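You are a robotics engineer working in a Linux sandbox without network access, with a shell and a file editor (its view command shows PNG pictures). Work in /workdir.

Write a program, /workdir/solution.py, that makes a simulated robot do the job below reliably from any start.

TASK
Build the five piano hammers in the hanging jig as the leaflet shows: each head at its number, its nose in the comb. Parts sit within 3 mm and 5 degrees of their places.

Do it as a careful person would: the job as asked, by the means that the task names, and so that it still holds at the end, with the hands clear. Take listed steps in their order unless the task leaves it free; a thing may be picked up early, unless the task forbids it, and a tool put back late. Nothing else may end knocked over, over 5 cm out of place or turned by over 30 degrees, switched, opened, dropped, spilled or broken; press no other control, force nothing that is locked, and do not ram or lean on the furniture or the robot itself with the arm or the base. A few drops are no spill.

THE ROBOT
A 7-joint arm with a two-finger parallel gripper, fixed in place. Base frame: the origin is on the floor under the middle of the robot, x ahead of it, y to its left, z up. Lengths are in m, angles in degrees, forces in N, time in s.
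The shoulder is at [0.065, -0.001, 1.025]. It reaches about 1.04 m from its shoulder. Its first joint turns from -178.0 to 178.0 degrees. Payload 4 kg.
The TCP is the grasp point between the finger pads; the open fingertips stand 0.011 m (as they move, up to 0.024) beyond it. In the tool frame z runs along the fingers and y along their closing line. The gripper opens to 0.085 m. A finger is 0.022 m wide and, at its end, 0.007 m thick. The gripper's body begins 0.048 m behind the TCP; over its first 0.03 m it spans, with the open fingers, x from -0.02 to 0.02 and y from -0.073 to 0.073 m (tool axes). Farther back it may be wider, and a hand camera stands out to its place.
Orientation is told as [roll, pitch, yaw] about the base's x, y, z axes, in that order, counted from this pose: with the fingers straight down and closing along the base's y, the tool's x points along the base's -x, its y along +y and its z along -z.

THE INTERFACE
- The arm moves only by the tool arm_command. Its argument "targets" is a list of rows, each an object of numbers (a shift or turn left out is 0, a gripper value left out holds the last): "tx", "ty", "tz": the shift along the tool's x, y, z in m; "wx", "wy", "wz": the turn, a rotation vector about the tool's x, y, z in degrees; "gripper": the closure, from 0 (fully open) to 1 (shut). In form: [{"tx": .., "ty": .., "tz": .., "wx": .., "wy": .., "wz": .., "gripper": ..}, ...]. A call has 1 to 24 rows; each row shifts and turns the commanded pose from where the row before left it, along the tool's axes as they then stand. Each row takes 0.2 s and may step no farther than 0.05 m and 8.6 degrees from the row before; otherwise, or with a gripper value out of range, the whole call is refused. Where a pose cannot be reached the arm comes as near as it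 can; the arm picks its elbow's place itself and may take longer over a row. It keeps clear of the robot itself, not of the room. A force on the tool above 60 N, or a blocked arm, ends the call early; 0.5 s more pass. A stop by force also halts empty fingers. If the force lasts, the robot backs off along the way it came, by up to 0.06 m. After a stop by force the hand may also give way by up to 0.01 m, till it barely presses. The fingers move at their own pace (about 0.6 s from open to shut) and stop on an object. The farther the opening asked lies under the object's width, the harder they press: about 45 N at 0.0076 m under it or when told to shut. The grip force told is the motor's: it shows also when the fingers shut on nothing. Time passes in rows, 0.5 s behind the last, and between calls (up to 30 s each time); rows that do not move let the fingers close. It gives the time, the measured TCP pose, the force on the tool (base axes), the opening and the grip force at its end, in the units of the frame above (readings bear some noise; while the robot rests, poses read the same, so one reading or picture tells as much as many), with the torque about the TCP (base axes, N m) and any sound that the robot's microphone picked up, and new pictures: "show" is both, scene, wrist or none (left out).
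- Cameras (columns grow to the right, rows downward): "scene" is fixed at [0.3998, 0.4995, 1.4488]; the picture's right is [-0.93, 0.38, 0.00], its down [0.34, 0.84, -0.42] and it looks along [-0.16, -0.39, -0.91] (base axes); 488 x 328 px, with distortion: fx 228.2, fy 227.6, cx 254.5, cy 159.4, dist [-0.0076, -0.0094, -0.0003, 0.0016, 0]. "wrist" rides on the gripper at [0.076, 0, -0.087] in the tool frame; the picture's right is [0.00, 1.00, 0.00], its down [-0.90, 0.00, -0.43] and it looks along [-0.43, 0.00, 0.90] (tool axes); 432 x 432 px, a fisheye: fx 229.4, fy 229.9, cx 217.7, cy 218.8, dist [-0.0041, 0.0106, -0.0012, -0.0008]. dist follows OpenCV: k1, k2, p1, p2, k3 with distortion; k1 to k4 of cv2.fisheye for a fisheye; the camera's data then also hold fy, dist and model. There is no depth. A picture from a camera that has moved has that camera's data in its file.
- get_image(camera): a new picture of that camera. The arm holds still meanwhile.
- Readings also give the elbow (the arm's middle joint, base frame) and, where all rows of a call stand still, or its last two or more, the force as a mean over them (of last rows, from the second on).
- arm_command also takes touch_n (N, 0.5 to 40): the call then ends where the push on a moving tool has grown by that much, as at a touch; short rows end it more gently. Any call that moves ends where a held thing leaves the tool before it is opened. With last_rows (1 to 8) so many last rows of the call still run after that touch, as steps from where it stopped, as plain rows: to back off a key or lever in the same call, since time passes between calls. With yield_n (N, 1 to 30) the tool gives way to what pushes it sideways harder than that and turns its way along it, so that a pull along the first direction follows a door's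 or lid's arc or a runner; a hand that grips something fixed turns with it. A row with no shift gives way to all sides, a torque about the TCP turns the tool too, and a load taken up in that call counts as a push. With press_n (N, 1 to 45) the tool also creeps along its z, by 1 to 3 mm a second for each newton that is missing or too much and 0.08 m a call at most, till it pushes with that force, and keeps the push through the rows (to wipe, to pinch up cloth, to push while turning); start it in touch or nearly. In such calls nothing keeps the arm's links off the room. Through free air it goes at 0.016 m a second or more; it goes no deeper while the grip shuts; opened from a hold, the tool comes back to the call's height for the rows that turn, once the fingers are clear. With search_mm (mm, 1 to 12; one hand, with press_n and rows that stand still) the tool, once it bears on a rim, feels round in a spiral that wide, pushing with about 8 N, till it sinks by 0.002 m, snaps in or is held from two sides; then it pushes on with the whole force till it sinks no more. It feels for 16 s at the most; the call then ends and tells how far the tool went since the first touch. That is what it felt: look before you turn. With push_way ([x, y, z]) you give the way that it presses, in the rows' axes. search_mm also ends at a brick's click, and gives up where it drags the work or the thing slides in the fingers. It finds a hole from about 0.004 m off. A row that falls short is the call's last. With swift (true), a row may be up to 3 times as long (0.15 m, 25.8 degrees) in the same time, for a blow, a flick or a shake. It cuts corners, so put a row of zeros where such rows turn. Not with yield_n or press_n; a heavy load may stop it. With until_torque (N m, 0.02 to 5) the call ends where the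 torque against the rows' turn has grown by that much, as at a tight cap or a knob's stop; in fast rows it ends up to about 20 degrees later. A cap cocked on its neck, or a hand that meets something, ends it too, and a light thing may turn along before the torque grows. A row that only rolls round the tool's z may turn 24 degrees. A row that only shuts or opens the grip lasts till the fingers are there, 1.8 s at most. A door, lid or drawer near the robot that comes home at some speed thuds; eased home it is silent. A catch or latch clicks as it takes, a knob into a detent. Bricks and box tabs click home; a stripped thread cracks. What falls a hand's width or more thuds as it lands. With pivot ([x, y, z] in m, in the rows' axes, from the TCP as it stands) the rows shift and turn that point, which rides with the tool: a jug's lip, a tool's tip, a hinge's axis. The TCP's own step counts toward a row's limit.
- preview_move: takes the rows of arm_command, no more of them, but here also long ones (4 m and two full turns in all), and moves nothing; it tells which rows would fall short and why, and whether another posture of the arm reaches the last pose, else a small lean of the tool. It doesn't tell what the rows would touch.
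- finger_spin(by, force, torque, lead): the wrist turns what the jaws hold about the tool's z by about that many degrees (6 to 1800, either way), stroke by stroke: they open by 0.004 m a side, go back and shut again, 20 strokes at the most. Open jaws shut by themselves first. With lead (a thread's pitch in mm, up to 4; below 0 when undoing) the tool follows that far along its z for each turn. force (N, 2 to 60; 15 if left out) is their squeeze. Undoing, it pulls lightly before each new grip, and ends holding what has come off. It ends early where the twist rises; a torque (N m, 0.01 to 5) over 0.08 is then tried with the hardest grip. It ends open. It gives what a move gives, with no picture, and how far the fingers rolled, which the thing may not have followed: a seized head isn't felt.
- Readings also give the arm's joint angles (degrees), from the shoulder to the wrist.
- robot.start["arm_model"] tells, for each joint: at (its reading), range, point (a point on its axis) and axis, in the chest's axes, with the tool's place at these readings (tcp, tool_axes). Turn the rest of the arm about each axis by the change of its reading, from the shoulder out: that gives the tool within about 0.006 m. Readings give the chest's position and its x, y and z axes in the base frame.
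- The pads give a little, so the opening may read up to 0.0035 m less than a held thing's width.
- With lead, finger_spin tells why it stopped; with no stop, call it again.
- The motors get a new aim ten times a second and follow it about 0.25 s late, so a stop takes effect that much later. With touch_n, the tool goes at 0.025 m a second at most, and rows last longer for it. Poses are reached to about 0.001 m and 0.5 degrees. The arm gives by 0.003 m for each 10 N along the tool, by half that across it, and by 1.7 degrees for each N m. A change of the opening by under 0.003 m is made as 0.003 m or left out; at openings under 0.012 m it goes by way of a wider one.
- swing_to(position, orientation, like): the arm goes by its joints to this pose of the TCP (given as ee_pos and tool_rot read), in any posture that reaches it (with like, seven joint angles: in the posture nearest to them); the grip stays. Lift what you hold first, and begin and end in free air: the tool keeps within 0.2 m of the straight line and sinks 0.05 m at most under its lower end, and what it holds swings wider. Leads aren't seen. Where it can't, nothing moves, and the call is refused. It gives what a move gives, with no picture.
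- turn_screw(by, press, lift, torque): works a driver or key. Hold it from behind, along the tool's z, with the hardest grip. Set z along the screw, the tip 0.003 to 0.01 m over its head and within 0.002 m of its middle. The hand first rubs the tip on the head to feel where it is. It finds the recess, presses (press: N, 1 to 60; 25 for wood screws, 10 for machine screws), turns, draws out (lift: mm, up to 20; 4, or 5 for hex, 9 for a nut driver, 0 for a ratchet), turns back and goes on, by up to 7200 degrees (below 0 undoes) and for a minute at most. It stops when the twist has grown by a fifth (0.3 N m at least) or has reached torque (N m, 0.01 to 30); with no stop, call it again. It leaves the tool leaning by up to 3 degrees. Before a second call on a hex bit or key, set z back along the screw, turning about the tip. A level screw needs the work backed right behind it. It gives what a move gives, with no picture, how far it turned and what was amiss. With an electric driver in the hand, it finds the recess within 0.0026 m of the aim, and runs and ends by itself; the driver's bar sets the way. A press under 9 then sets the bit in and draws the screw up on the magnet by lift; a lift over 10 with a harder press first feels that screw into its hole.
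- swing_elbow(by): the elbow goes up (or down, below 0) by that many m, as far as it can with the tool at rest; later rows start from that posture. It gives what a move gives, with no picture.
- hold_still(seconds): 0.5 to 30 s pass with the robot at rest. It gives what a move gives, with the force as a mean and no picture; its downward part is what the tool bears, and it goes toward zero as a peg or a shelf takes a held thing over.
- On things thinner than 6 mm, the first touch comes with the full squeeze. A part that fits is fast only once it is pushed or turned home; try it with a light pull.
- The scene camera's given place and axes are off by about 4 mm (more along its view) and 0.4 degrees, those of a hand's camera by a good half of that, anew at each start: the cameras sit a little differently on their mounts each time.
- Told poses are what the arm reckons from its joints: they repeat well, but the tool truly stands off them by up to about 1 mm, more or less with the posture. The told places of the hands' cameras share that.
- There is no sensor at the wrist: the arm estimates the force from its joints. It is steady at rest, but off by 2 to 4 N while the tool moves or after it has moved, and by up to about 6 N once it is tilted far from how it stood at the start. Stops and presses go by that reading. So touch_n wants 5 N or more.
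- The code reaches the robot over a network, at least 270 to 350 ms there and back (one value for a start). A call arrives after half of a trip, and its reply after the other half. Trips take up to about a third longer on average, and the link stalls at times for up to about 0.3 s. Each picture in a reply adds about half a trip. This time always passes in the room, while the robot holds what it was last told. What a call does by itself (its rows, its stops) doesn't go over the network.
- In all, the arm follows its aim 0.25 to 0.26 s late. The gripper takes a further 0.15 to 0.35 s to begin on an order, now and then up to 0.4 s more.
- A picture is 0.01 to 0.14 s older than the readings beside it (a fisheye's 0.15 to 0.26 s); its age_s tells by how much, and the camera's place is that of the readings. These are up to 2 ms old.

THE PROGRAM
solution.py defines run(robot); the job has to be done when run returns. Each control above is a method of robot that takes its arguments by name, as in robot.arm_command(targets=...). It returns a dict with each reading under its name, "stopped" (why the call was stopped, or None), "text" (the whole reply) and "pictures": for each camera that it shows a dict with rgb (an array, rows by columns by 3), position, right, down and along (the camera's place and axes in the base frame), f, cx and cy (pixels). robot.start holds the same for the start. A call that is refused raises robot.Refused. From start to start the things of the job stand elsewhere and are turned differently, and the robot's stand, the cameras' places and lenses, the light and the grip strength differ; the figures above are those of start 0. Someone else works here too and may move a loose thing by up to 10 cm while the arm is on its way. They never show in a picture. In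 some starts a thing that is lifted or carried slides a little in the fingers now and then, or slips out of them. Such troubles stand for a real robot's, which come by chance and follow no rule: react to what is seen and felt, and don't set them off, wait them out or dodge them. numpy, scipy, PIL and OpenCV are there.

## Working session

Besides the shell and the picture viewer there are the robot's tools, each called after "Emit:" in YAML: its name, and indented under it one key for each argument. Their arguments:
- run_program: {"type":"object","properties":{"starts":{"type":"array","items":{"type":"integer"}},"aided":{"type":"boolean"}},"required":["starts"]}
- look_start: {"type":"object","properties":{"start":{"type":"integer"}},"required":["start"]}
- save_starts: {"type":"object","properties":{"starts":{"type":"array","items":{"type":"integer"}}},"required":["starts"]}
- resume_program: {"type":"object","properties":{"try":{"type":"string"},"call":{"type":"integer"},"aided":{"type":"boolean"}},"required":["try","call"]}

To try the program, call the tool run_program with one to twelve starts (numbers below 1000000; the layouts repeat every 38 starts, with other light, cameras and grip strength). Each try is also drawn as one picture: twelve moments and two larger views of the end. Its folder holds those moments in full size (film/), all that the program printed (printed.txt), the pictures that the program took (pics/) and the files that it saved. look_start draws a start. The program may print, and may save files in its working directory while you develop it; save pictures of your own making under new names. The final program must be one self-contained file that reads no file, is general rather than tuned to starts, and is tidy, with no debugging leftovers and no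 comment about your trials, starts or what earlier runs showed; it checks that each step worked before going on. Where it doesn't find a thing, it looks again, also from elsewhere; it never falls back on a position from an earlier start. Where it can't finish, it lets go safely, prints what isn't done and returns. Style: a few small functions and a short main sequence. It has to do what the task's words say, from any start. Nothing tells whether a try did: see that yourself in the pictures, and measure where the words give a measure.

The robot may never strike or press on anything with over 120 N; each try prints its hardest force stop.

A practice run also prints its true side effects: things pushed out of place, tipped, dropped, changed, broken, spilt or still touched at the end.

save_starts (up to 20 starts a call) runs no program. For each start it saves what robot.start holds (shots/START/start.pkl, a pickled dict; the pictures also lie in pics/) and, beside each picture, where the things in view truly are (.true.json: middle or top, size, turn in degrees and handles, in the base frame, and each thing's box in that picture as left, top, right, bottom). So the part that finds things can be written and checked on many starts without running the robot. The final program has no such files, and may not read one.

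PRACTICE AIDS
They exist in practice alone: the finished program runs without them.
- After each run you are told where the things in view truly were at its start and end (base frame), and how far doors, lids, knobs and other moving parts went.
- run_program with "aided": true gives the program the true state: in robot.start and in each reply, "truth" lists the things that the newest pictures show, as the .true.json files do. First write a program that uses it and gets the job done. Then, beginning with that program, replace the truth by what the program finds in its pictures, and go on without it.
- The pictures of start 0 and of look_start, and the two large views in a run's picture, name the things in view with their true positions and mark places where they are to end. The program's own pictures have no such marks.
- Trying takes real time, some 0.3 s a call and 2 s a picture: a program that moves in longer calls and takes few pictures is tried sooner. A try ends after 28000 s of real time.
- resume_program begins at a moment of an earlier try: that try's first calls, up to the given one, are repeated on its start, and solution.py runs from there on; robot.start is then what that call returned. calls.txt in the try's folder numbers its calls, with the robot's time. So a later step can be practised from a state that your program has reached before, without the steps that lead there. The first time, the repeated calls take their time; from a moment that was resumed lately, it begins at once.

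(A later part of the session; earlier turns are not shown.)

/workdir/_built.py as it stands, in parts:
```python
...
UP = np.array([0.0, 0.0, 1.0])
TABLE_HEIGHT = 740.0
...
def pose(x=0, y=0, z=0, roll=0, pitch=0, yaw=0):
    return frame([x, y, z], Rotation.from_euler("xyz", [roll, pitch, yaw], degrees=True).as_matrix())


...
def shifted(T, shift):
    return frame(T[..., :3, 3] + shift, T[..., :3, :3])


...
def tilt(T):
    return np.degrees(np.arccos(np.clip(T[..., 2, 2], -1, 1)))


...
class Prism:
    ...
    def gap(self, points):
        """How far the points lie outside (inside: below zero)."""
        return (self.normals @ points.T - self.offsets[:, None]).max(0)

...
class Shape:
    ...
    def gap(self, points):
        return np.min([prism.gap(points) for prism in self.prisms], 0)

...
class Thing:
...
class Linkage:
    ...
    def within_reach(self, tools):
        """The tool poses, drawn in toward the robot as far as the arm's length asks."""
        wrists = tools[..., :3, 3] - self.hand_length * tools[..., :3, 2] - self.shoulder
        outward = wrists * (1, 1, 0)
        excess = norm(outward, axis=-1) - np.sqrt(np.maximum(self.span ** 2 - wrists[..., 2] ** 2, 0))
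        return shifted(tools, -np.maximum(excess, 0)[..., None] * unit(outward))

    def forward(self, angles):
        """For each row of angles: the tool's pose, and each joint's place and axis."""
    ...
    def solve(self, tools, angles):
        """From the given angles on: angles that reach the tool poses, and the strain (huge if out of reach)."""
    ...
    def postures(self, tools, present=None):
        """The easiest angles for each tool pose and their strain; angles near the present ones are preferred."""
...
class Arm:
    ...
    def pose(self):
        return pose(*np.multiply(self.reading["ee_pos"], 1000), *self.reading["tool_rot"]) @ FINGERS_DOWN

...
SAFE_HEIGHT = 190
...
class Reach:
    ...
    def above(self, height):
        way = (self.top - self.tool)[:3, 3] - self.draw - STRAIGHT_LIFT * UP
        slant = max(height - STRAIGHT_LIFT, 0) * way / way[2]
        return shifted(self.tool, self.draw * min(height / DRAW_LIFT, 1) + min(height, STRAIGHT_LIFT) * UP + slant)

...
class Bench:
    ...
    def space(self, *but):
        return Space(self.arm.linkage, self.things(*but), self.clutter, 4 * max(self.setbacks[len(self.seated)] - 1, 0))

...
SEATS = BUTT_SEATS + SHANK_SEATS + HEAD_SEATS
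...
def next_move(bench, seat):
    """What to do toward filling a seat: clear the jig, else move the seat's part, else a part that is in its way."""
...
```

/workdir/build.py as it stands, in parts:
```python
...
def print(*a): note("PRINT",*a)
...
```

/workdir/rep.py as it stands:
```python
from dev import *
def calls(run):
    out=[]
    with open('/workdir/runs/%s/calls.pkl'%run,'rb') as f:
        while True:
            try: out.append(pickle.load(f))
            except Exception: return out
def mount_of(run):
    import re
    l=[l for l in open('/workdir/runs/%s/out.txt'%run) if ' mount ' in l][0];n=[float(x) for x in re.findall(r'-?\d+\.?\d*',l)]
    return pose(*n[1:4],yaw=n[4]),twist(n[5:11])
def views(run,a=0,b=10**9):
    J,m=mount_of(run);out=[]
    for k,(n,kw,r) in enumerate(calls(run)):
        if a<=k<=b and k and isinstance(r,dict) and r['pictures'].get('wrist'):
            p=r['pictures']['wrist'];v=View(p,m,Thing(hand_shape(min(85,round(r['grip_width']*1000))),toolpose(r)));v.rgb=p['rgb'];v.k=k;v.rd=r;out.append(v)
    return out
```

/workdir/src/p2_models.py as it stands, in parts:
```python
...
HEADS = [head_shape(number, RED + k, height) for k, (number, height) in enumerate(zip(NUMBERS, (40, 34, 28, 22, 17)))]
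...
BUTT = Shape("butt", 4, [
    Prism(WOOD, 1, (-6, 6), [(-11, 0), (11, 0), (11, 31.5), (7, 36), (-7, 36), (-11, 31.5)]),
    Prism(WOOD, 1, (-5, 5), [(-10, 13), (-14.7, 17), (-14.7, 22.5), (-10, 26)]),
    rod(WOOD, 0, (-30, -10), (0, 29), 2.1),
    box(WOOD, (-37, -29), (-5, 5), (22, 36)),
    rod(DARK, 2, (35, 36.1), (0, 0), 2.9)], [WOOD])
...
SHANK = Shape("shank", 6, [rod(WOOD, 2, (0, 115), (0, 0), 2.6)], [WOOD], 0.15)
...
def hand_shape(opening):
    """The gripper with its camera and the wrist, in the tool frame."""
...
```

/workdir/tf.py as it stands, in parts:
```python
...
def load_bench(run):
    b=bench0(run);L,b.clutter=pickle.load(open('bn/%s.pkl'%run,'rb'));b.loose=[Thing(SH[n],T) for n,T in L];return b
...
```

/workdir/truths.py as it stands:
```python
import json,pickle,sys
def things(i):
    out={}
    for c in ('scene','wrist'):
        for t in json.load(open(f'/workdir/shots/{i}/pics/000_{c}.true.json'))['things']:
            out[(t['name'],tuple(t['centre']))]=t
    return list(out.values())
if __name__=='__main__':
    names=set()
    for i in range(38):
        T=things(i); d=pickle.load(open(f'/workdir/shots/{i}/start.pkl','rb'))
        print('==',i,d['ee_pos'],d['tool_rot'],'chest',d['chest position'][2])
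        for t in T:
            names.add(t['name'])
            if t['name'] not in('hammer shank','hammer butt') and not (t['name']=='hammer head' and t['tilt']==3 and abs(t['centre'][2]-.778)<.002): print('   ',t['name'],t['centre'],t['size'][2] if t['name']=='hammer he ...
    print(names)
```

```bash
cd /workdir && sed -n '/^\[556\]/,/^\[560\]/p' runs/022_start59/out.txt | cut -c1-170; sed -n '/^\[764\]/,/^\[776\]/p' runs/022_start59/out.txt | cut -c1-170; cat state.py; head -3 runs/022_start59/out.txt; grep " mount " runs/022_start59/out.txt; python - <<'E'
from rep import *
C=calls('022_start59')
print(C[0][2]['arm_model']['range'])
for k in list(range(554,560))+list(range(762,777)):
    n,kw,r=C[k]
    print(k,n,r['ee_pos'],r['tool_rot'],r['joint angles'],np.round(kw.get('like',[])))
E
```

```text
[556]   seated [ 0.1  0.7  0.3  0.3 -0.1 -0. ] 0.83
[556] MOVE head 1 to (array([-140.,   55.,   20.]), 'tilt 0') t 1113.6 w 77.2 cost 11.3 23.5 lean 44 45
[558] PRINT Looking again, because there is no free way for the arm.
[585]    still? butt 4 0.72
[585]    still? butt 4 0.76
[585]    still? butt 4 0.72
[585]    still? butt 4 0.78
[585]    still? butt 4 0.75
[585]    still? shank 2 0.90
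[585]    still? shank 4 0.90
[585]    still? shank 3 0.80
[585]    still? shank 1 0.71
[585]    still? shank 2 0.84
[585]    still? shank block 4 0.97
[585]    still? peg board 4 0.76
[585]    still? head 44 4 0.84
[585]    still? head 1 4 0.91
[585]    still? head 22 4 0.91
[585]    still? head 88 4 0.88
[585]    still? head 66 4 0.94
[585]   gone []
[585]    still? shank block 4 0.97
[585]    still? peg board 4 0.76
[585]    still? head 44 4 0.84
[585]    still? head 1 4 0.91
[585]    still? head 22 4 0.91
[585]    still? head 88 4 0.88
[585]    still? head 66 4 0.94
[585]    still? shank 2 0.84
[585]    still? shank 1 0.71
[585]    still? shank 3 0.80
[585]    still? shank 4 0.90
[585]    still? shank 2 0.90
[585]    still? butt 4 0.75
[585]    still? butt 4 0.78
[585]    still? butt 4 0.72
[585]    still? butt 4 0.76
[585]    still? butt 4 0.72
[585] MOVE head 1 to (array([-140.,   40.,   20.]), 'tilt 0') t 1214.2 w 77.2 cost 11.3 23.4 lean 44 45
[586] PRINT Looking again, because there is no free way for the arm.
[614]    still? butt 4 0.79
[614]    still? butt 4 0.74
[614]    still? butt 4 0.70
[614]    still? butt 4 0.75
[614]    still? butt 4 0.81
[614]    still? shank 2 0.92
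[614]    still? shank 3 0.93
[614]    still? shank 2 0.77
[614]    still? shank 1 0.80
[614]    still? shank 3 0.85
[614]    still? shank block 4 0.97
[614]    still? peg board 4 0.77
[614]    still? head 44 4 0.86
[614]    still? head 1 4 0.90
[614]    still? head 22 4 0.92
[614]    still? head 88 4 0.86
[614]    still? head 66 4 0.90
[614]   gone []
[614]    still? shank block 4 0.97
[614]    still? peg board 4 0.77
[614]    still? head 44 4 0.86
[614]    still? head 1 4 0.90
[614]    still? head 22 4 0.92
[614]    still? head 88 4 0.86
[614]    still? head 66 4 0.90
[614]    still? shank 3 0.85
[614]    still? shank 1 0.80
[614]    still? shank 2 0.77
[614]    still? shank 3 0.93
[614]    still? shank 2 0.92
[614]    still? butt 4 0.81
[614]    still? butt 4 0.75
[614]    still? butt 4 0.70
[614]    still? butt 4 0.74
[614]    still? butt 4 0.79
[614] MOVE head 1 to (array([-140.,   55.,   20.]), 'tilt 0') t 1327.8 w 77.2 cost 11.8 24.4 lean 44 45
[615] PRINT Looking again, because there is no free way for the arm.
[643]    still? butt 4 0.77
[643]    still? butt 4 0.76
[643]    still? butt 4 0.76
[643]    still? butt 4 0.76
[643]    still? butt 4 0.72
[643]    still? shank 2 0.91
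[643]    still? shank 2 0.90
[643]    still? shank 2 0.73
[643]    still? shank 4 0.90
[643]    still? shank 2 0.82
[643]    still? shank block 4 0.97
[643]    still? peg board 4 0.77
[643]    still? head 44 4 0.85
[643]    still? head 1 4 0.90
[643]    still? head 22 4 0.92
[643]    still? head 88 4 0.85
[643]    still? head 66 4 0.90
[643]   gone []
[643]    still? shank block 4 0.97
[643]    still? peg board 4 0.77
[643]    still? head 44 4 0.85
[643]    still? head 1 4 0.90
[643]    still? head 22 4 0.92
[643]    still? head 88 4 0.85
[643]    still? head 66 4 0.90
[643]    still? shank 2 0.82
[643]    still? shank 4 0.90
[643]    still? shank 2 0.73
[643]    still? shank 2 0.90
[643]    still? shank 2 0.91
[643]    still? butt 4 0.72
[643]    still? butt 4 0.76
[643]    still? butt 4 0.76
[643]    still? butt 4 0.76
[643]    still? butt 4 0.77
[643] MOVE head 1 to (array([-140.,   55.,    7.]), 'tilt 90') t 1441.5 w 14.4 cost 3.5 24.5 lean 1 0
[646]    still? peg board 1 0.72
[646]    still? head 44 1 0.89
[646]    still? head 1 1 0.90
[650]   inspect [ 0.2  0.6 -0.5  1.5  0.4  0.2] low 15.1 edges 0.80
[653]   at [-0.8 -0.5  1.   0.  -0.  -0.1]
[654]   gripped 0.014 force [-0.9, 2.4, -0.1]
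[658]   carried at 187 0
[663]   load  [-0.2 -0.3 -0.3  0.   0.6 -0.3] 0.77
[663]    still? head 88 3 0.84
[666]    press 1 behind 0.1 [320.9 163.8] [1.0, 2.0, -1.1] 
[667]    press 2 behind 0.1 [321.  163.6] [1.1, 1.9, -0.9] 
[668]    press 3 behind 0.1 [321.  163.7] [0.1, 1.6, -0.5] 
[669]    press 4 behind 0.2 [321.  163.8] [0.3, 2.0, -0.6] 
[670]    press 5 behind 0.3 [321.3 163.8] [0.0, 1.9, -0.7] 
[671]    press 6 behind 0.2 [320.9 163.7] [0.5, 2.4, -0.2] 
[672]    press 7 behind 0.3 [321.  163.8] [0.4, 2.1, -0.1] 
[673]    press 8 behind 0.2 [321.4 163.7] [-0.2, 1.9, 0.4] 
[674]    press 9 behind 1.0 [321.3 163.7] [-0.4, 1.9, 2.1] 
[681] MOVE head 1 to (array([-140.,   55.,   20.]), 'tilt 0') t 1522.0 w 77.2 cost 12.4 23.1 lean 56 35
[685]    still? head 1 1 0.91
[688]   inspect [ 0.9 -0.6 -0.3  3.8 -1.  -0.5] low -1.6 edges 0.79
[691]   at [ 0.3 -0.3 -0.2 -0.1  0.2 -0.2]
[692]   gripped 0.0772 force [1.9, 3.6, 1.8]
[696]   carried at 121 0
[701]   load  [-0.2  0.3 -0.6 -0.1  1.5  0. ] 0.56
[701]    still? head 88 3 0.75
[704]    press 1 behind 0.1 [329.4 181.1] [-1.4, 2.3, -0.6] 
[705]    press 2 behind 0.4 [329.6 180.9] [-1.1, 2.1, -0.6] 
[706]    press 3 behind 0.1 [329.7 181.4] [-1.2, 1.7, -1.0] 
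[707]    press 4 behind 0.3 [329.7 181.3] [-1.3, 2.1, -1.0] 
[708]    press 5 behind 0.0 [329.3 181.3] [-1.6, 2.2, -1.1] 
[709]    press 6 behind 0.2 [329.6 181.3] [-2.0, 1.9, -1.2] 
[710]    press 7 behind 0.1 [328.9 182.2] [-2.1, 1.2, -1.2] 
[711]    press 8 behind 0.7 [329.  182.3] [-2.5, 1.3, 1.0] 
[712]    press 9 behind 1.7 [328.9 182.3] [-2.4, 1.1, 2.5] 
[719]    fit head 1 [337. 171. 757.] tilt 14 colour 0.61 edges 0.77 views 3
[719] MOVE head 1 to head 1 t 1594.2 w 10.6 cost 1.2 1.6 lean 9 5
[724]    still? head 88 1 0.92
[724]    still? head 1 1 0.93
[728]   inspect [-0.4 -0.9  0.1  0.4  0.5  0.2] low 0.3 edges 0.90
[731]   at [-0.5 -0.4 -0.4  0.3  0.2  0.2]
[732]   gripped 0.0108 force [0.4, 1.2, -0.4]
[737]   carried at 55 60
[742]   load  [-0.4 -0.1  0.4  0.1  0.9 -0.2] 0.74
[743]   load  [-0.1 -0.   0.2  0.  -0.1  0. ] 0.78
[743]   jig [ 0.09 -0.18 -0.12  0.    0.    0.04] 0.78
[743]   under [-0.34  0.    0.02 -0.15 -0.14  0.  ] mouth [-0.62  0.3   0.01] 0.80
[746]   at [0.  0.5] [0.2 0.7]
[747]    press 2 behind 0.0 [480.8 203.7] [0.7, 2.4, -1.4] 
[748]    press 4 behind -0.1 [480.9 203.9] [0.3, 1.8, -1.0] 
[749]    press 6 behind -0.1 [480.8 203.6] [0.9, 1.2, -1.0] 
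[750]    press 8 behind -0.1 [480.7 203.8] [1.0, 1.3, -1.3] 
[751]    press 10 behind -0.1 [480.7 203.7] [1.3, 1.2, -1.5] 
[752]    press 12 behind -0.4 [480.8 203.9] [1.1, 1.1, -1.6] 
[753]    press 14 behind -0.2 [481.1 204. ] [0.9, 0.7, -0.9] 
[754]    press 16 behind -0.2 [481. 204.] [1.1, 0.6, -1.3] 
[755]    press 18 behind 1.4 [481.3 204.2] [1.2, 0.7, 1.0] 
[756]    press 19 behind 2.1 [481.8 204.4] [1.0, 0.8, 3.5] 
[757]    press 20 behind 3.0 [481.6 204.1] [0.9, 1.0, 4.8] 
[758]   short 0.9
[764]   seated [ 2.4 -0.3  1.2 -0.2  4.9 -0.3] 0.89
[764] MOVE head 22 to (array([-140.,   70.,   17.]), 'tilt 0') t 1690.4 w 77.2 cost 12.7 24.6 lean 60 30
[770]    still? peg board 1 0.67
[770]    still? head 22 1 0.93
[772]   off [ -0.2 -23.3   0.3  -0.4  -0.   -0.1] [-122.1, 110.7, -86.1, 144.9, 102.1, 44.8, 3.2]
[773]   off [  1.3 -22.7  -0.1  -0.4   0.1  -0.1] [-122.3, 110.9, -85.9, 145.0, 102.3, 44.8, 3.3]
[774]   off [  1.5 -21.2   0.5  -0.4   0.1  -0.1] [-122.4, 110.9, -85.8, 145.2, 102.5, 44.9, 3.1]
[774] PRINT Looking again, because a pose could not be reached.
[804]    still? butt 4 0.80
[804]    still? butt 4 0.75
[804]    still? butt 4 0.73
[804]    still? butt 4 0.78
[804]    still? butt 4 0.74
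[804]    still? shank 1 0.64
[804]    still? shank 2 0.85
[804]    still? shank 4 0.88
[804]    still? shank 3 0.86
[804]    still? head 1 4 0.74
[804]    still? shank block 4 0.96
[804]    still? peg board 4 0.76
[804]    still? head 44 4 0.86
[804]    still? head 22 4 0.92
[804]    still? head 88 4 0.85
[804]    still? head 66 4 0.91
[804]   gone []
[804]    still? shank block 4 0.96
[804]    still? peg board 4 0.76
[804]    still? head 44 4 0.86
[804]    still? head 22 4 0.92
[804]    still? head 88 4 0.85
[804]    still? head 66 4 0.91
[804]    still? head 1 4 0.74
[804]    still? shank 3 0.86
[804]    still? shank 4 0.88
[804]    still? shank 2 0.85
[804]    still? shank 1 0.64
[804]    still? butt 4 0.74
[804]    still? butt 4 0.78
[804]    still? butt 4 0.73
[804]    still? butt 4 0.75
[804]    still? butt 4 0.80
[804] MOVE head 22 to (array([-140.,   40.,   17.]), 'tilt 0') t 1831.0 w 77.2 cost 12.7 24.6 lean 60 30
[808]    still? peg board 1 0.72
[808]    still? head 22 1 0.94
[810]   off [  0.6 -23.1   0.4  -0.4   0.1  -0.1] [-122.2, 110.5, -85.8, 145.0, 102.5, 44.4, 3.0]
[811]   off [  1.4 -21.7   0.2  -0.4  -0.   -0.1] [-122.4, 111.2, -86.0, 145.2, 102.5, 45.2, 3.1]
[812]   off [  1.1 -20.4  -0.2  -0.8   0.1   0.2] [-122.1, 111.0, -86.0, 145.0, 101.9, 45.0, 3.7]
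[812] PRINT Looking again, because a pose could not be reached.
[813]   off [ 89.6   3.3 -49.7  -1.1  -0.2  -0.4] [-120.8, 99.2, -86.0, 144.9, 97.4, 35.0, 0.3]
[843]    still? butt 4 0.73
[843]    still? butt 4 0.75
[843]    still? butt 4 0.74
[843]    still? butt 4 0.75
[843]    still? butt 4 0.76
[843]    still? shank 2 0.86
[843]    still? shank 3 0.87
[843]    still? shank 2 0.79
[843]    still? shank 3 0.86
[843]    still? head 1 4 0.75
[843]    still? shank block 4 0.97
[843]    still? peg board 4 0.77
[843]    still? head 44 4 0.86
[843]    still? head 22 4 0.91
[843]    still? head 88 4 0.86
[843]    still? head 66 4 0.90
[843]   gone []
[843]    still? shank block 4 0.97
[843]    still? peg board 4 0.77
[843]    still? head 44 4 0.86
[843]    still? head 22 4 0.91
[843]    still? head 88 4 0.86
[843]    still? head 66 4 0.90
[843]    still? head 1 4 0.75
[843]    still? shank 3 0.86
[843]    still? shank 2 0.79
[843]    still? shank 3 0.87
[843]    still? shank 2 0.86
[843]    still? butt 4 0.76
[843]    still? butt 4 0.75
[843]    still? butt 4 0.74
[843]    still? butt 4 0.75
[843]    still? butt 4 0.73
[843] MOVE head 22 to (array([-140.,   70.,   17.]), 'tilt 0') t 1965.0 w 77.2 cost 13.7 25.9 lean 60 30
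[847]    still? peg board 1 0.67
[847]    still? head 22 1 0.94
[849]   off [  0.9 -22.9   0.8  -0.3   0.2  -0.1] [-122.2, 110.8, -86.1, 145.1, 102.5, 45.0, 2.9]
[850]   off [  0.8 -21.4   0.6  -0.6  -0.3   0. ] [-122.7, 111.1, -85.6, 144.9, 101.6, 44.5, 4.4]
[851]   off [  1.2 -20.    0.9  -0.7  -0.3   0.1] [-122.8, 111.1, -85.6, 145.1, 101.7, 44.5, 4.3]
[851] PRINT Looking again, because a pose could not be reached.
[852]   off [ 89.2   4.1 -49.8  -1.1  -0.2   0.2] [-120.7, 98.8, -85.8, 144.9, 97.3, 34.7, 1.0]
[882]    still? butt 4 0.77
[882]    still? butt 4 0.77
[882]    still? butt 4 0.73
[882]    still? butt 4 0.73
[882]    still? butt 4 0.76
[882]    still? shank 2 0.83
[882]    still? shank 3 0.91
[882]    still? shank 1 0.87
[882]    still? shank 4 0.83
[882]    still? shank 3 0.88
[882]    still? head 1 4 0.76
[882]    still? shank block 4 0.98
[882]    still? peg board 4 0.77
[882]    still? head 44 4 0.85
[882]    still? head 22 4 0.92
[882]    still? head 88 4 0.85
[882]    still? head 66 4 0.92
[882]   gone []
[882]    still? shank block 4 0.98
[882]    still? peg board 4 0.77
[882]    still? head 44 4 0.85
[882]    still? head 22 4 0.92
[882]    still? head 88 4 0.85
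[882]    still? head 66 4 0.92
[882]    still? head 1 4 0.76
[882]    still? shank 3 0.88
[882]    still? shank 4 0.83
[882]    still? shank 1 0.87
[882]    still? shank 3 0.91
[882]    still? shank 2 0.83
[882]    still? butt 4 0.76
[882]    still? butt 4 0.73
[882]    still? butt 4 0.73
[882]    still? butt 4 0.77
[882]    still? butt 4 0.77
[882] MOVE head 22 to (array([-140.,   70.,   17.]), 'tilt 0') t 2096.5 w 77.2 cost 13.4 25.4 lean 65 25
[886]    still? peg board 1 0.70
[886]    still? head 22 1 0.94
[888]   off [ -0.3 -16.6   0.5  -0.   -0.1   0. ] [-113.4, 79.5, -46.9, 145.1, 61.0, -13.7, 54.4]
[889]   off [ -0.5 -16.9   0.6   0.1  -0.1   0. ] [-113.9, 79.9, -47.6, 145.0, 59.2, -13.0, 56.2]
[890]   off [  0.7 -15.3   0.3  -0.1  -0.1   0. ] [-113.8, 80.0, -47.1, 145.1, 59.3, -13.3, 56.5]
[890] PRINT Looking again, because a pose could not be reached.
[891]   off [ 81.6   9.  -36.2  -1.4  -0.3  -0.1] [-120.5, 80.9, -65.1, 145.0, -70.7, -3.1, 175.5]
[921]    still? butt 4 0.75
[921]    still? butt 4 0.74
[921]    still? butt 4 0.73
[921]    still? butt 4 0.77
[921]    still? butt 4 0.76
[921]    still? shank 2 0.86
[921]    still? shank 2 0.88
[921]    still? shank 1 0.85
[921]    still? shank 3 0.84
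[921]    still? shank 2 0.82
[921]    still? head 1 4 0.82
[921]    still? shank block 4 0.96
[921]    still? peg board 4 0.74
[921]    still? head 44 4 0.86
[921]    still? head 22 4 0.93
[921]    still? head 88 4 0.84
[921]    still? head 66 4 0.90
[921]   gone []
[921]    still? shank block 4 0.96
[921]    still? peg board 4 0.74
[921]    still? head 44 4 0.86
[921]    still? head 22 4 0.93
[921]    still? head 88 4 0.84
[921]    still? head 66 4 0.90
[921]    still? head 1 4 0.82
[921]    still? shank 2 0.82
[921]    still? shank 3 0.84
[921]    still? shank 1 0.85
[921]    still? shank 2 0.88
[921]    still? shank 2 0.86
[921]    still? butt 4 0.76
[921]    still? butt 4 0.77
[921]    still? butt 4 0.73
[921]    still? butt 4 0.74
[921]    still? butt 4 0.75
[921] MOVE head 22 to (array([-140.,  100.,    5.]), 'tilt 90') t 2225.1 w 77.2 cost 6.4 28.6 lean 5 5
[925]    still? peg board 1 0.88
[925]    still? head 22 1 0.86
[929]   inspect [ 0.4 -0.  -0.   0.  -0.3 -0. ] low 0.0 edges 0.80
[932]   at [-0.1  0.2  0.3 -0.  -0.  -0.1]
[933]   gripped 0.0768 force [0.4, 2.0, 3.7]
[936]   carried at 77 0
[941]   load  [ 0.1 -0.1 -0.3  0.2  0.6 -0.3] 0.74
[941]    still? head 88 3 0.91
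[944]    press 1 behind 0.1 [339.3 221.8] [0.3, 0.6, 1.3] 
[945]    press 2 behind 0.1 [339.1 221.9] [0.2, 0.5, 1.3] 
[946]    press 3 behind 0.0 [339.3 221.8] [0.7, 0.4, 0.8] 
[947]    press 4 behind 0.2 [339.4 222. ] [0.3, 0.2, 0.4] 
[948]    press 5 behind 0.1 [339.  221.8] [-0.2, 0.8, 0.4] 
[949]    press 6 behind 0.2 [339.3 222. ] [-0.1, 0.6, 0.5] 
[950]    press 7 behind 0.2 [339.1 221.9] [0.1, 1.5, 0.2] 
[951]    press 8 behind 0.7 [339.3 222. ] [0.6, 1.7, 1.1] 
[952]    press 9 behind 1.7 [339.4 222.1] [0.0, 1.2, 4.8] 
[959] MOVE head 22 to (array([-140.,   70.,   17.]), 'tilt 0') t 2306.8 w 77.2 cost 13.3 23.9 lean 60 30
[963]    still? head 88 1 0.85
[963]    still? head 22 1 0.95
[967]   inspect [-0.1 -0.   0.1 -0.  -0.3  0. ] low -0.0 edges 0.85
[970]   at [-0.4 -0.1  0.2 -0.2 -0.   0.2]
[971]   gripped 0.0768 force [-1.5, 5.3, -0.8]
[975]   carried at 99 0
[980]   load  [-0.3 -0.6 -0.6  0.3  0.6  0.1] 0.87
[983]    press 1 behind 0.3 [340.4 177.7] [-1.1, 3.3, -0.4] 
[984]    press 2 behind 0.1 [340.5 177.5] [-1.0, 4.1, -0.1] 
[985]    press 3 behind 0.1 [340.3 177.5] [-0.9, 4.3, 0.0] 
[986]    press 4 behind 0.2 [340.6 177.7] [-0.4, 4.5, -0.6] 
< truncated lines 372-677 >
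[882] MOVE head 22 to (array([-140.,   70.,   17.]), 'tilt 0') t 2096.5 w 77.2 cost 13.4 25.4 lean 65 25
[886]    still? peg board 1 0.70
[886]    still? head 22 1 0.94
[888]   off [ -0.3 -16.6   0.5  -0.   -0.1   0. ] [-113.4, 79.5, -46.9, 145.1, 61.0, -13.7, 54.4]
[889]   off [ -0.5 -16.9   0.6   0.1  -0.1   0. ] [-113.9, 79.9, -47.6, 145.0, 59.2, -13.0, 56.2]
[890]   off [  0.7 -15.3   0.3  -0.1  -0.1   0. ] [-113.8, 80.0, -47.1, 145.1, 59.3, -13.3, 56.5]
[890] PRINT Looking again, because a pose could not be reached.
[891]   off [ 81.6   9.  -36.2  -1.4  -0.3  -0.1] [-120.5, 80.9, -65.1, 145.0, -70.7, -3.1, 175.5]
[921]    still? butt 4 0.75
[921]    still? butt 4 0.74
[921]    still? butt 4 0.73
[921]    still? butt 4 0.77
[921]    still? butt 4 0.76
[921]    still? shank 2 0.86
[921]    still? shank 2 0.88
[921]    still? shank 1 0.85
[921]    still? shank 3 0.84
[921]    still? shank 2 0.82
[921]    still? head 1 4 0.82
[921]    still? shank block 4 0.96
[921]    still? peg board 4 0.74
[921]    still? head 44 4 0.86
[921]    still? head 22 4 0.93
[921]    still? head 88 4 0.84
[921]    still? head 66 4 0.90
[921]   gone []
[921]    still? shank block 4 0.96
[921]    still? peg board 4 0.74
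[921]    still? head 44 4 0.86
[921]    still? head 22 4 0.93
[921]    still? head 88 4 0.84
[921]    still? head 66 4 0.90
[921]    still? head 1 4 0.82
[921]    still? shank 2 0.82
[921]    still? shank 3 0.84
[921]    still? shank 1 0.85
[921]    still? shank 2 0.88
[921]    still? shank 2 0.86
[921]    still? butt 4 0.76
[921]    still? butt 4 0.77
[921]    still? butt 4 0.73
[921]    still? butt 4 0.74
[921]    still? butt 4 0.75
[921] MOVE head 22 to (array([-140.,  100.,    5.]), 'tilt 90') t 2225.1 w 77.2 cost 6.4 28.6 lean 5 5
[925]    still? peg board 1 0.88
[925]    still? head 22 1 0.86
[929]   inspect [ 0.4 -0.  -0.   0.  -0.3 -0. ] low 0.0 edges 0.80
[932]   at [-0.1  0.2  0.3 -0.  -0.  -0.1]
[933]   gripped 0.0768 force [0.4, 2.0, 3.7]
[936]   carried at 77 0
[941]   load  [ 0.1 -0.1 -0.3  0.2  0.6 -0.3] 0.74
[941]    still? head 88 3 0.91
[944]    press 1 behind 0.1 [339.3 221.8] [0.3, 0.6, 1.3] 
[945]    press 2 behind 0.1 [339.1 221.9] [0.2, 0.5, 1.3] 
[946]    press 3 behind 0.0 [339.3 221.8] [0.7, 0.4, 0.8] 
[947]    press 4 behind 0.2 [339.4 222. ] [0.3, 0.2, 0.4] 
[948]    press 5 behind 0.1 [339.  221.8] [-0.2, 0.8, 0.4] 
[949]    press 6 behind 0.2 [339.3 222. ] [-0.1, 0.6, 0.5] 
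[950]    press 7 behind 0.2 [339.1 221.9] [0.1, 1.5, 0.2] 
[951]    press 8 behind 0.7 [339.3 222. ] [0.6, 1.7, 1.1] 
[952]    press 9 behind 1.7 [339.4 222.1] [0.0, 1.2, 4.8] 
[959] MOVE head 22 to (array([-140.,   70.,   17.]), 'tilt 0') t 2306.8 w 77.2 cost 13.3 23.9 lean 60 30
[963]    still? head 88 1 0.85
[963]    still? head 22 1 0.95
[967]   inspect [-0.1 -0.   0.1 -0.  -0.3  0. ] low -0.0 edges 0.85
[970]   at [-0.4 -0.1  0.2 -0.2 -0.   0.2]
[971]   gripped 0.0768 force [-1.5, 5.3, -0.8]
[975]   carried at 99 0
[980]   load  [-0.3 -0.6 -0.6  0.3  0.6  0.1] 0.87
[983]    press 1 behind 0.3 [340.4 177.7] [-1.1, 3.3, -0.4] 
[984]    press 2 behind 0.1 [340.5 177.5] [-1.0, 4.1, -0.1] 
[985]    press 3 behind 0.1 [340.3 177.5] [-0.9, 4.3, 0.0] 
[986]    press 4 behind 0.2 [340.6 177.7] [-0.4, 4.5, -0.6] 
[987]    press 5 behind -0.2 [340.5 177.7] [-0.6, 4.3, -0.8] 
[988]    press 6 behind -0.3 [340.5 177.6] [-1.2, 4.4, -1.1] 
[989]    press 7 behind -0.4 [340.6 177.4] [-1.0, 4.5, -1.3] 
[990]    press 8 behind 0.5 [340.7 177.4] [-0.9, 4.5, 1.4] 
[991]    press 9 behind 1.4 [340.7 177.4] [-1.6, 4.3, 4.3] 
[998]    fit head 22 [337. 190. 754.] tilt 12 colour 0.68 edges 0.84 views 3
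[998] MOVE head 22 to head 22 t 2378.7 w 10.6 cost 3.1 3.8 lean 8 20
[1003]    still? head 88 1 0.85
[1003]    still? head 22 1 0.93
[1007]   inspect [ 0.1 -0.3 -0.   0.1  0.   0.3] low 0.0 edges 0.89
[1010]   at [0.4 0.4 0.7 0.1 0.1 0. ]
[1011]   gripped 0.0108 force [-0.9, 1.7, 2.5]
[1014]   carried at 99 60
[1019]   load  [-0.1 -0.2 -0.   0.  -0.1 -0.1] 0.72
[1020]   load  [-0.1 -0.   0.1  0.  -0.1 -0. ] 0.71
[1020]   jig [-0.   -0.17 -0.05  0.   -0.    0.07] 0.82
[1020]   under [ 0.01 -0.67  0.68 -0.24  0.35 -0.07] mouth [ 0.7  -0.2   0.68] 0.57
[1023]   at [0.1 0.1] [-0.   0.2]
[1024]    press 2 behind 0.0 [486.6 161.5] [-1.1, 0.7, 2.0] 
[1025]    press 4 behind -0.1 [486.7 161.5] [-1.7, 0.9, 1.5] 
[1026]    press 6 behind 0.0 [486.8 161.4] [-1.4, 1.3, 0.5] 
[1027]    press 8 behind 0.2 [486.5 161.5] [-0.7, 1.3, 0.6] 
[1028]    press 10 behind -0.1 [486.6 161.4] [-0.9, 0.6, 1.1] 
[1029]    press 12 behind 0.1 [486.8 161.4] [-1.0, 0.4, 1.2] 
[1030]    press 14 behind 0.1 [486.7 161.4] [-0.7, 0.4, 1.0] 
[1031]    press 16 behind -0.2 [486.9 161.5] [-0.5, 0.5, 0.4] 
[1032]    press 18 behind 0.3 [486.7 161.4] [-0.5, 0.7, 0.9] 
[1033]    press 20 behind 1.8 [486.9 161.6] [-0.4, 0.3, 3.3] 
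[1034]    press 21 behind 2.4 [487.  162.1] [-0.3, 0.4, 4.5] 
[1035]    press 22 behind 3.3 [486.8 161.7] [-0.2, 0.4, 6.4] 
[1036]   short -0.8
[1042]   seated [ 2.9 -0.2  0.9 -0.1  4.5  0.6] 0.81
[1042] MOVE head 44 to head 44 t 2460.4 w 10.6 cost 0.1 0.6 lean 3 0
[1046]    still? peg board 1 0.73
[1046]    still? head 44 1 0.91
[1046]    still? head 66 1 0.88
[1050]   inspect [-0.5 -1.2 -0.  -0.9  0.1  0.7] low 24.6 edges 0.92
[1053]   at [ 0.6 -0.6  0.2 -0.1  0.1 -0.1]
[1054]   gripped 0.0108 force [-2.2, 2.3, -0.1]
[1057]   carried at 187 0
[1062]   load  [-0.2  0.1  0.5  0.1  0.2 -0.4] 0.76
[1063]   load  [-0.2  0.   0.3 -0.  -0.1 -0.1] 0.80
[1063]   jig [ 0.17 -0.07 -0.05 -0.    0.    0.  ] 0.80
[1063]   under [-0.21 -0.19  0.01 -1.2  -0.89  0.  ] mouth [-1.95  2.15 -0.03] 0.76
[1066]   at [ 0.2 -0.3] [-0.1  0.6]
[1067]    press 2 behind 0.3 [479.1 121.6] [-1.8, 3.0, 1.4] 
[1068]    press 4 behind 0.3 [479.3 121.9] [-1.4, 2.2, 1.2] 
[1069]    press 6 behind 0.1 [479. 122.] [-1.1, 2.3, 1.5] 
[1070]    press 8 behind 0.2 [479.1 121.6] [-1.4, 2.3, 1.8] 
[1071]    press 10 behind 0.2 [479.3 121.6] [-1.4, 2.6, 1.8] 
[1072]    press 12 behind 0.2 [479.1 121.8] [-1.6, 2.4, 1.9] 
[1073]    press 14 behind 0.4 [479.  121.9] [-1.9, 2.0, 1.5] 
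[1074]    press 16 behind 0.4 [479.3 121.7] [-1.2, 1.9, 1.7] 
[1075]    press 18 behind 1.0 [479.1 121.9] [-1.2, 2.0, 3.3] 
[1076]    press 20 behind 2.7 [479.5 122.1] [-1.1, 1.9, 6.2] 
[1077]    press 21 behind 3.6 [480.  122.2] [-1.2, 1.7, 7.6] 
[1078]   short 0.7
[1084]   seated [ 2.1  1.6  1.3 -0.3  4.2 -1.6] 0.94
[1084] MOVE head 66 to head 66 t 2531.0 w 10.6 cost 0.5 1.2 lean 0 5
[1089]    still? head 66 1 0.92
[1093]   inspect [ 0.6  0.4 -3.8  2.4 -0.9 -0.1] low -2.0 edges 0.88
[1093] PRINT Looking again, because there is no room to take the head 66.
[1122]    still? butt 4 0.78
[1122]    still? butt 4 0.75
[1122]    still? butt 4 0.75
[1122]    still? butt 4 0.77
[1122]    still? butt 4 0.75
[1122]    still? shank 2 0.85
[1122]    still? shank 3 0.81
[1122]    still? shank 3 0.75
[1122]    still? shank 4 0.82
[1122]    still? shank 1 0.67
[1122]    still? head 1 4 0.77
[1122]    still? head 22 4 0.84
[1122]    still? head 44 4 0.78
[1122]    still? shank block 4 0.97
[1122]    still? peg board 4 0.79
[1122]    still? head 88 4 0.87
[1122]    still? head 66 4 0.80
[1122]   gone []
[1122]    still? shank block 4 0.97
[1122]    still? peg board 4 0.79
[1122]    still? head 88 4 0.87
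[1122]    still? head 66 4 0.80
[1122]    still? head 44 4 0.78
[1122]    still? head 22 4 0.84
[1122]    still? head 1 4 0.77
[1122]    still? shank 1 0.67
[1122]    still? shank 4 0.82
[1122]    still? shank 3 0.75
[1122]    still? shank 3 0.81
[1122]    still? shank 2 0.85
[1122]    still? butt 4 0.75
[1122]    still? butt 4 0.77
[1122]    still? butt 4 0.75
[1122]    still? butt 4 0.75
[1122]    still? butt 4 0.78
[1122] MOVE head 66 to head 66 t 2656.4 w 10.6 cost 1.6 2.4 lean 5 10
[1126]    still? head 66 1 0.93
[1130]   inspect [-1.1 -0.3  2.8 -1.4  0.8 -0.1] low 1.0 edges 0.95
[1133]   at [ 0.5  0.2 -0.2 -0.3  0.4  0.2]
[1134]   gripped 0.0108 force [-1.4, 3.5, 0.7]
[1134]   carried high
[1143]   load  [-0.6 -0.2  0.7  0.   0.6 -0.2] 0.79
[1144]   load  [-0.4  0.   0.5 -0.  -0.2 -0. ] 0.80
[1144]   jig [ 0.1   0.08  0.37 -0.    0.    0.02] 0.78
[1144]   under [-0.02  0.17  0.01  0.13 -0.16 -0.  ] mouth [-0.33 -0.08  0.01] 0.64
[1147]   at [ 0.2 -0.1] [ 0.2 -0.1]
[1148]    press 2 behind -0.1 [484.1  77.9] [-0.9, 1.7, 1.8] 
[1149]    press 4 behind -0.1 [484.   78.1] [-1.2, 1.8, 1.3] 
[1150]    press 6 behind -0.4 [484.2  78.1] [-0.9, 2.6, 1.3] 
[1151]    press 8 behind -0.5 [484.1  77.7] [-1.2, 2.2, 1.8] 
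[1152]    press 10 behind -0.6 [484.1  78.1] [-1.1, 2.2, 1.7] 
[1153]    press 12 behind -0.6 [484.1  77.9] [-1.5, 2.7, 1.6] 
[1154]    press 14 behind -0.5 [484.   77.9] [-1.2, 2.8, 2.5] 
[1155]    press 16 behind -0.9 [484.2  77.9] [-1.1, 2.3, 2.3] 
[1156]    press 18 behind -0.5 [484.6  77.9] [-0.5, 2.7, 2.9] 
[1157]    press 20 behind 1.3 [485.3  78.1] [-0.7, 2.8, 5.8] 
[1158]    press 21 behind 2.1 [485.3  77.7] [-0.7, 2.9, 8.0] 
[1159]    press 22 behind 3.2 [485.8  77.9] [-0.8, 2.9, 9.5] 
[1160]   short 0.3
[1166]   seated [ 2.7  0.4  0.5 -0.3  4.6  0.4] 0.85
[1166] MOVE head 88 to head 88 t 2741.5 w 10.6 cost 1.2 2.2 lean 2 5
[1170]    still? head 88 1 0.91
[1174]   inspect [ 0.6 -0.3 -1.   0.  -0.1  0.1] low -1.0 edges 0.89
[1177]   at [-0.2  0.3 -0.   0.1  0.   0.3]
[1178]   gripped 0.0108 force [-0.7, 1.4, 0.7]
[1181]   carried at 99 60
[1186]   load  [-0.2  0.1  1.   0.  -0.  -0.2] 0.68
[1187]   load  [-0.5  0.   0.7  0.  -0.3 -0.2] 0.76
[1187]   jig [-0.04  0.05  0.31 -0.   -0.   -0.02] 0.76
[1187]   under [-0.04 -0.43  0.02 -0.31  0.42  0.  ] mouth [0.78 0.17 0.02] 0.66
[1190]   at [-0. -0.] [-0.1 -0.1]
[1191]    press 2 behind -0.2 [482.1  36.4] [-0.2, 1.5, 1.2] 
[1192]    press 4 behind -0.5 [482.4  36.5] [-0.5, 1.5, 1.3] 
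[1193]    press 6 behind -0.6 [482.3  36.4] [-0.5, 1.1, 1.7] 
[1194]    press 8 behind -0.3 [482.5  36.5] [-0.1, 1.0, 1.2] 
[1195]    press 10 behind -0.3 [482.5  36.5] [-0.3, 1.2, 0.8] 
[1196]    press 12 behind -0.7 [482.9  36.5] [-0.2, 1.1, 1.4] 
[1197]    press 14 behind -0.7 [482.7  36.7] [0.0, 1.7, 1.3] 
[1198]    press 16 behind -0.6 [482.7  36.5] [0.0, 1.8, 1.0] 
[1199]    press 18 behind 0.5 [482.8  36.4] [0.2, 2.0, 4.0] 
[1200]    press 20 behind 2.2 [483.3  36.6] [0.5, 2.0, 7.4] 
[1201]    press 21 behind 3.2 [483.2  36.2] [0.5, 2.1, 8.1] 
[1202]   short 0.4
[1208]   seated [2.2 0.1 0.9 0.1 3.6 0. ] 0.88
[1236]    still? butt 4 0.74
[1236]    still? butt 4 0.74
[1236]    still? butt 4 0.74
[1236]    still? butt 4 0.79
[1236]    still? butt 4 0.75
[1236]    still? shank 1 0.74
[1236]    still? shank 4 0.80
[1236]    still? shank 1 0.79
[1236]    still? shank 2 0.78
[1236]    still? head 1 4 0.79
[1236]    still? head 22 4 0.82
[1236]    still? head 44 4 0.77
[1236]    still? head 66 4 0.83
[1236]    still? head 88 4 0.84
[1236]    still? shank block 4 0.97
[1236]    still? peg board 4 0.76
[1236]   gone []
[1236]    still? shank block 4 0.97
[1236]    still? peg board 4 0.76
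[1236]    still? head 88 4 0.84
[1236]    still? head 66 4 0.83
[1236]    still? head 44 4 0.77
[1236]    still? head 22 4 0.82
[1236]    still? head 1 4 0.79
[1236]    still? shank 2 0.78
[1236]    still? shank 1 0.79
[1236]    still? shank 4 0.80
[1236]    still? shank 1 0.74
[1236]    still? butt 4 0.75
[1236]    still? butt 4 0.79
[1236]    still? butt 4 0.74
[1236]    still? butt 4 0.74
[1236]    still? butt 4 0.74
[1236] PRINT All five hammers stand in the jig.
[1236] END cpu 264
from dev import *
SH={s.name:s for s in (JIG,BLOCK,BOARD,LEAFLET,*PARTS)}
def start_of(run):
    with open('/workdir/runs/%s/calls.pkl'%run,'rb') as f: return pickle.load(f)[2]
class Dummy:
    Refused=KeyError
    def __init__(s,st): s.start=st
def bench_of(run,s):
    b=Bench(Arm(Dummy(start_of(run))));f=lambda t:Thing(SH[t[0]],t[1])
    b.jig=Thing(JIG,s['jig']);b.loose=[f(t) for t in s['loose']];b.seated={x:f(s['seated'][x.name]) for x in SEATS if x.name in s['seated']};b.clutter=s['clutter'];b.arm.load=s['load'] and f(s['load']);b.arm.reading=s['reading'];b.arm.mount=s['mount'];return b
def snaps(run): return pickle.load(open('/workdir/st/%s.pkl'%run,'rb'))
[4]    fit jig [502. 120. 821.] tilt 0 colour 0.74 edges 0.79 views 1
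[31]    fit jig [502. 120. 821.] tilt 0 colour 0.71 edges 0.80 views 11
[31] jig [479.8 120.  740. ] 0.0 mount [ 0.07  0.41 -2.21 -0.11  0.06  0.07] support 0.80
[31] jig [479.8 120.  740. ] 0.0 mount [ 0.07  0.41 -2.21 -0.11  0.06  0.07] support 0.80
[[-175.0, 175.0], [-126.0, 126.0], [-175.0, 175.0], [2.0, 145.0], [-175.0, 175.0], [-117.0, 117.0], [-175.0, 175.0]]
554 arm_command [0.4655, 0.0102, 0.9535] [0.0, 0.6, -30.1] [-1.4, 19.2, -3.3, 101.3, 0.9, 60.1, 147.8] []
555 arm_command [0.4962, 0.0623, 0.9533] [-0.3, 0.7, -30.2] [4.6, 23.6, -4.7, 94.6, 1.9, 62.6, 140.1] []
556 arm_command [0.4798, 0.036, 0.9532] [-0.2, 0.6, -30.2] [1.3, 21.3, -4.5, 98.3, 1.7, 61.2, 143.5] []
557 arm_command [0.4796, 0.0353, 1.0501] [0.1, -0.1, -29.6] [0.6, 15.9, -5.4, 87.1, 1.5, 77.0, 144.2] []
558 arm_command [0.4797, 0.0353, 1.0498] [0.1, -0.1, -29.6] [0.6, 16.0, -5.4, 87.0, 1.5, 77.0, 144.2] []
559 arm_command [0.4797, 0.0353, 1.0498] [0.1, -0.1, -29.6] [0.6, 16.0, -5.4, 87.0, 1.5, 77.0, 144.2] []
762 arm_command [0.4806, 0.1741, 0.9629] [-0.3, 5.8, -0.3] [11.2, 29.0, -15.5, 85.3, 5.5, 72.1, 152.6] []
763 arm_command [0.4815, 0.2347, 0.9629] [-0.3, 5.8, -0.2] [17.6, 32.4, -16.4, 79.6, 6.1, 74.3, 145.9] []
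764 arm_command [0.4816, 0.2032, 0.963] [-0.2, 5.8, -0.3] [13.9, 30.6, -16.6, 82.7, 6.1, 73.1, 149.1] []
765 arm_command [0.4812, 0.2046, 0.9997] [-0.1, 4.8, 0.3] [13.8, 28.3, -17.3, 79.4, 6.0, 77.7, 149.4] []
766 arm_command [0.4812, 0.2046, 0.9992] [-0.1, 4.9, 0.3] [13.8, 28.4, -17.3, 79.4, 6.0, 77.7, 149.4] []
767 swing_to [0.6102, -0.1344, 0.9379] [14.3, -23.6, -65.4] [-20.6, 27.5, -18.5, 100.8, 38.9, 33.8, 94.4] [-22.  28. -20. 101.  40.  34.  94.]
768 swing_to [0.5165, -0.2626, 0.9043] [39.9, 3.3, -105.4] [-55.1, 26.3, -19.0, 122.5, 71.9, -10.5, 39.2] [-56.  26. -20. 122.  72. -10.  39.]
769 swing_to [0.369, -0.1164, 0.9474] [0.0, 59.8, -156.3] [-87.3, 24.8, -16.7, 144.0, 104.9, -55.1, -15.6] [-89.  25. -19. 144. 105. -54. -16.]
770 arm_command [0.3698, -0.1161, 0.9474] [-0.2, 60.3, -156.4] [-87.4, 25.4, -16.8, 144.0, 104.7, -55.4, -15.0] []
771 arm_command [0.3693, -0.1165, 0.813] [0.4, 60.1, -156.2] [-121.8, 103.6, -80.0, 144.3, 105.4, 35.2, 0.9] []
772 arm_command [0.3667, -0.11, 0.8126] [-0.6, 60.0, -156.6] [-122.1, 110.7, -86.1, 144.9, 102.1, 44.8, 3.2] []
773 arm_command [0.3661, -0.1096, 0.8111] [-0.6, 59.9, -156.6] [-122.3, 110.9, -85.9, 145.0, 102.3, 44.8, 3.3] []
774 arm_command [0.3649, -0.1085, 0.8113] [-0.6, 59.9, -156.6] [-122.4, 110.9, -85.8, 145.2, 102.5, 44.9, 3.1] []
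775 arm_command [0.3696, -0.1161, 0.9476] [0.1, 59.9, -156.0] [-121.4, 79.0, -100.3, 143.0, 72.2, 27.5, 3.6] []
776 arm_command [0.3693, -0.1158, 0.9476] [0.1, 60.0, -156.0] [-121.5, 79.1, -100.3, 143.0, 72.2, 27.5, 3.6] []
```

View /workdir/runs/022_start59/film.png

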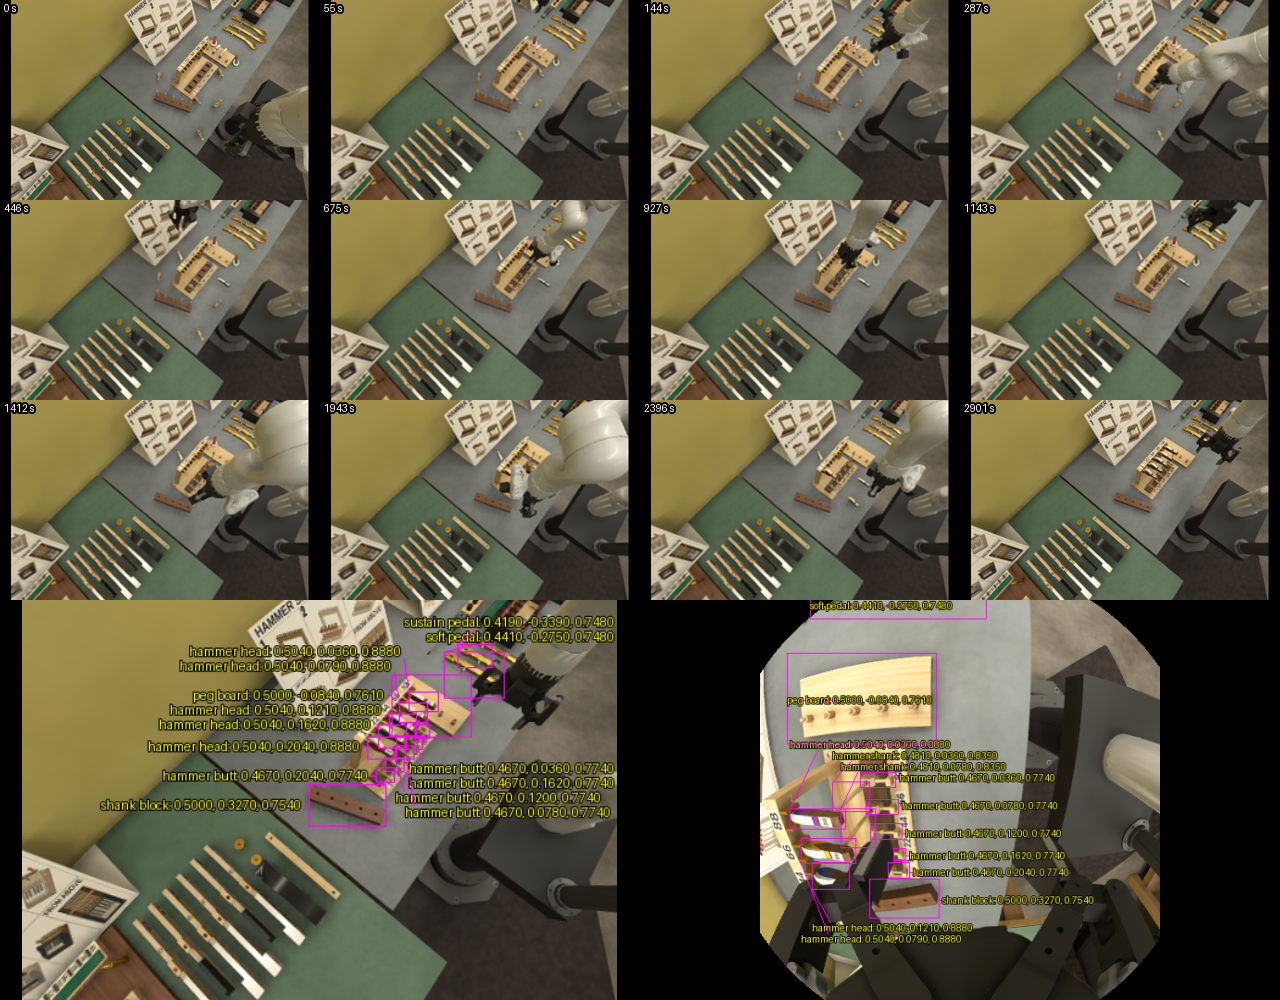

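```bash
cd /workdir && export OMP_NUM_THREADS=1 OPENBLAS_NUM_THREADS=1 && python tf.py 022_start59 && cat > y1.py <<'E'
from tf import *
run='022_start59'
b=load_bench(run);L=b.arm.linkage
print(L.span/0.96,L.hand_length,L.shoulder,L.points.round())
b.loose=[t for t in b.loose if t.shape not in (BUTT,SHANK,HEADS[3],HEADS[4])]
b.seated={s:Thing(s.shape,b.jig.pose@s.pose) for s in SEATS[:10]}
b.arm.reading=calls(run)[558][2]
plan,seat=next_move(b,SEATS[10])
r=plan.taking;print(r.cost,180-tilt(r.tool),r.tool[:3,3],r.top[:3,3],r.tool[:3,2])
for T in (r.tool,r.above(55),r.top):
    a,s=L.postures(T[None]);print(np.degrees(a).round(),s)
for level in TABLE_HEIGHT + np.arange(SAFE_HEIGHT - 50, 520, 25):
    st,en=L.within_reach(np.array([shifted(T, max(level - T[2, 3], 0) * UP) for T in (b.arm.pose, r.top)]))
    first,_=L.solve(st[None],b.arm.angles[None]);last,s=L.postures(en[None],b.arm.angles)
    angles=np.linspace(first[0],last[0],49);tools=L.forward(angles)[0];sp=b.space()
    print(level,np.degrees(last).round(),s.round(1),min(sp.gap(hand_shape(85),t) for t in tools).round(1),sp.gap(hand_shape(85),tools[-1]).round(1))
E
python y1.py
```

```text
022_start59 | 21 | 19s | fits | 13
735.2400762442655 309.50016155084637 [  60.     0.2 1024.8] [[  60.    0.  896.]
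 [  64.   -3. 1025.]
 [  99.   38. 1228.]
 [ 123.   86. 1432.]
 [ 220.  268. 1401.]
 [ 272.  359. 1385.]
 [ 272.  359. 1217.]]
11.260944342755216 43.047398367372864 [ 547.37 -136.56  773.81] [ 547.37 -136.56  949.9 ] [-0.63 -0.26 -0.73]
[[ -4.  74.   3.  43.  16. 102.  25.]] [0.02]
[[ -4.  69.   3.  43.  17. 107.  27.]] [0.02]
[[  1.  63.  24.  36.   5. 117.  39.]] [155.54]
880.0 [[  1.  63.  24.  36.   5. 117.  39.]] [155.5] 30.0 30.0
905.0 [[  1.  63.  24.  36.   5. 117.  39.]] [155.5] 30.0 30.0
930.0 [[  1.  63.  24.  36.   5. 117.  39.]] [155.5] 30.0 30.0
955.0 [[  1.  63.  24.  35.   5. 117.  40.]] [343.6] 30.0 30.0
980.0 [[  2.  61.  26.  34.   5. 117.  41.]] [1831.6] 30.0 30.0
1005.0 [[ -0.  58.  16.  33.  13. 117.  39.]] [4368.] 30.0 30.0
1030.0 [[ -0.  56.  17.  32.  14. 117.  41.]] [7548.4] 30.0 30.0
1055.0 [[  1.  54.  20.  31.  13. 117.  44.]] [12179.1] 30.0 30.0
1080.0 [[  2.  53.  23.  29.  13. 117.  46.]] [18721.5] 30.0 30.0
1105.0 [[  2.  51.  26.  27.  14. 117.  49.]] [28275.1] 30.0 30.0
1130.0 [[  2.  50.  25.  23.  17. 117.  52.]] [42597.9] 30.0 30.0
1155.0 [[  5.  52.  53.  15.  -4. 117.  61.]] [72107.6] 30.0 30.0
1180.0 [[  3.  50.  43.  11.   7. 117.  63.]] [93638.7] 30.0 30.0
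1205.0 [[  4.  49.  48.   9.   8. 117.  68.]] [110713.4] 30.0 30.0
1230.0 [[  5.  46.  53.   8.   9. 117.  74.]] [123932.5] 30.0 30.0
1255.0 [[  7.  45.  60.   6.  10. 117.  80.]] [133963.5] 30.0 30.0
```

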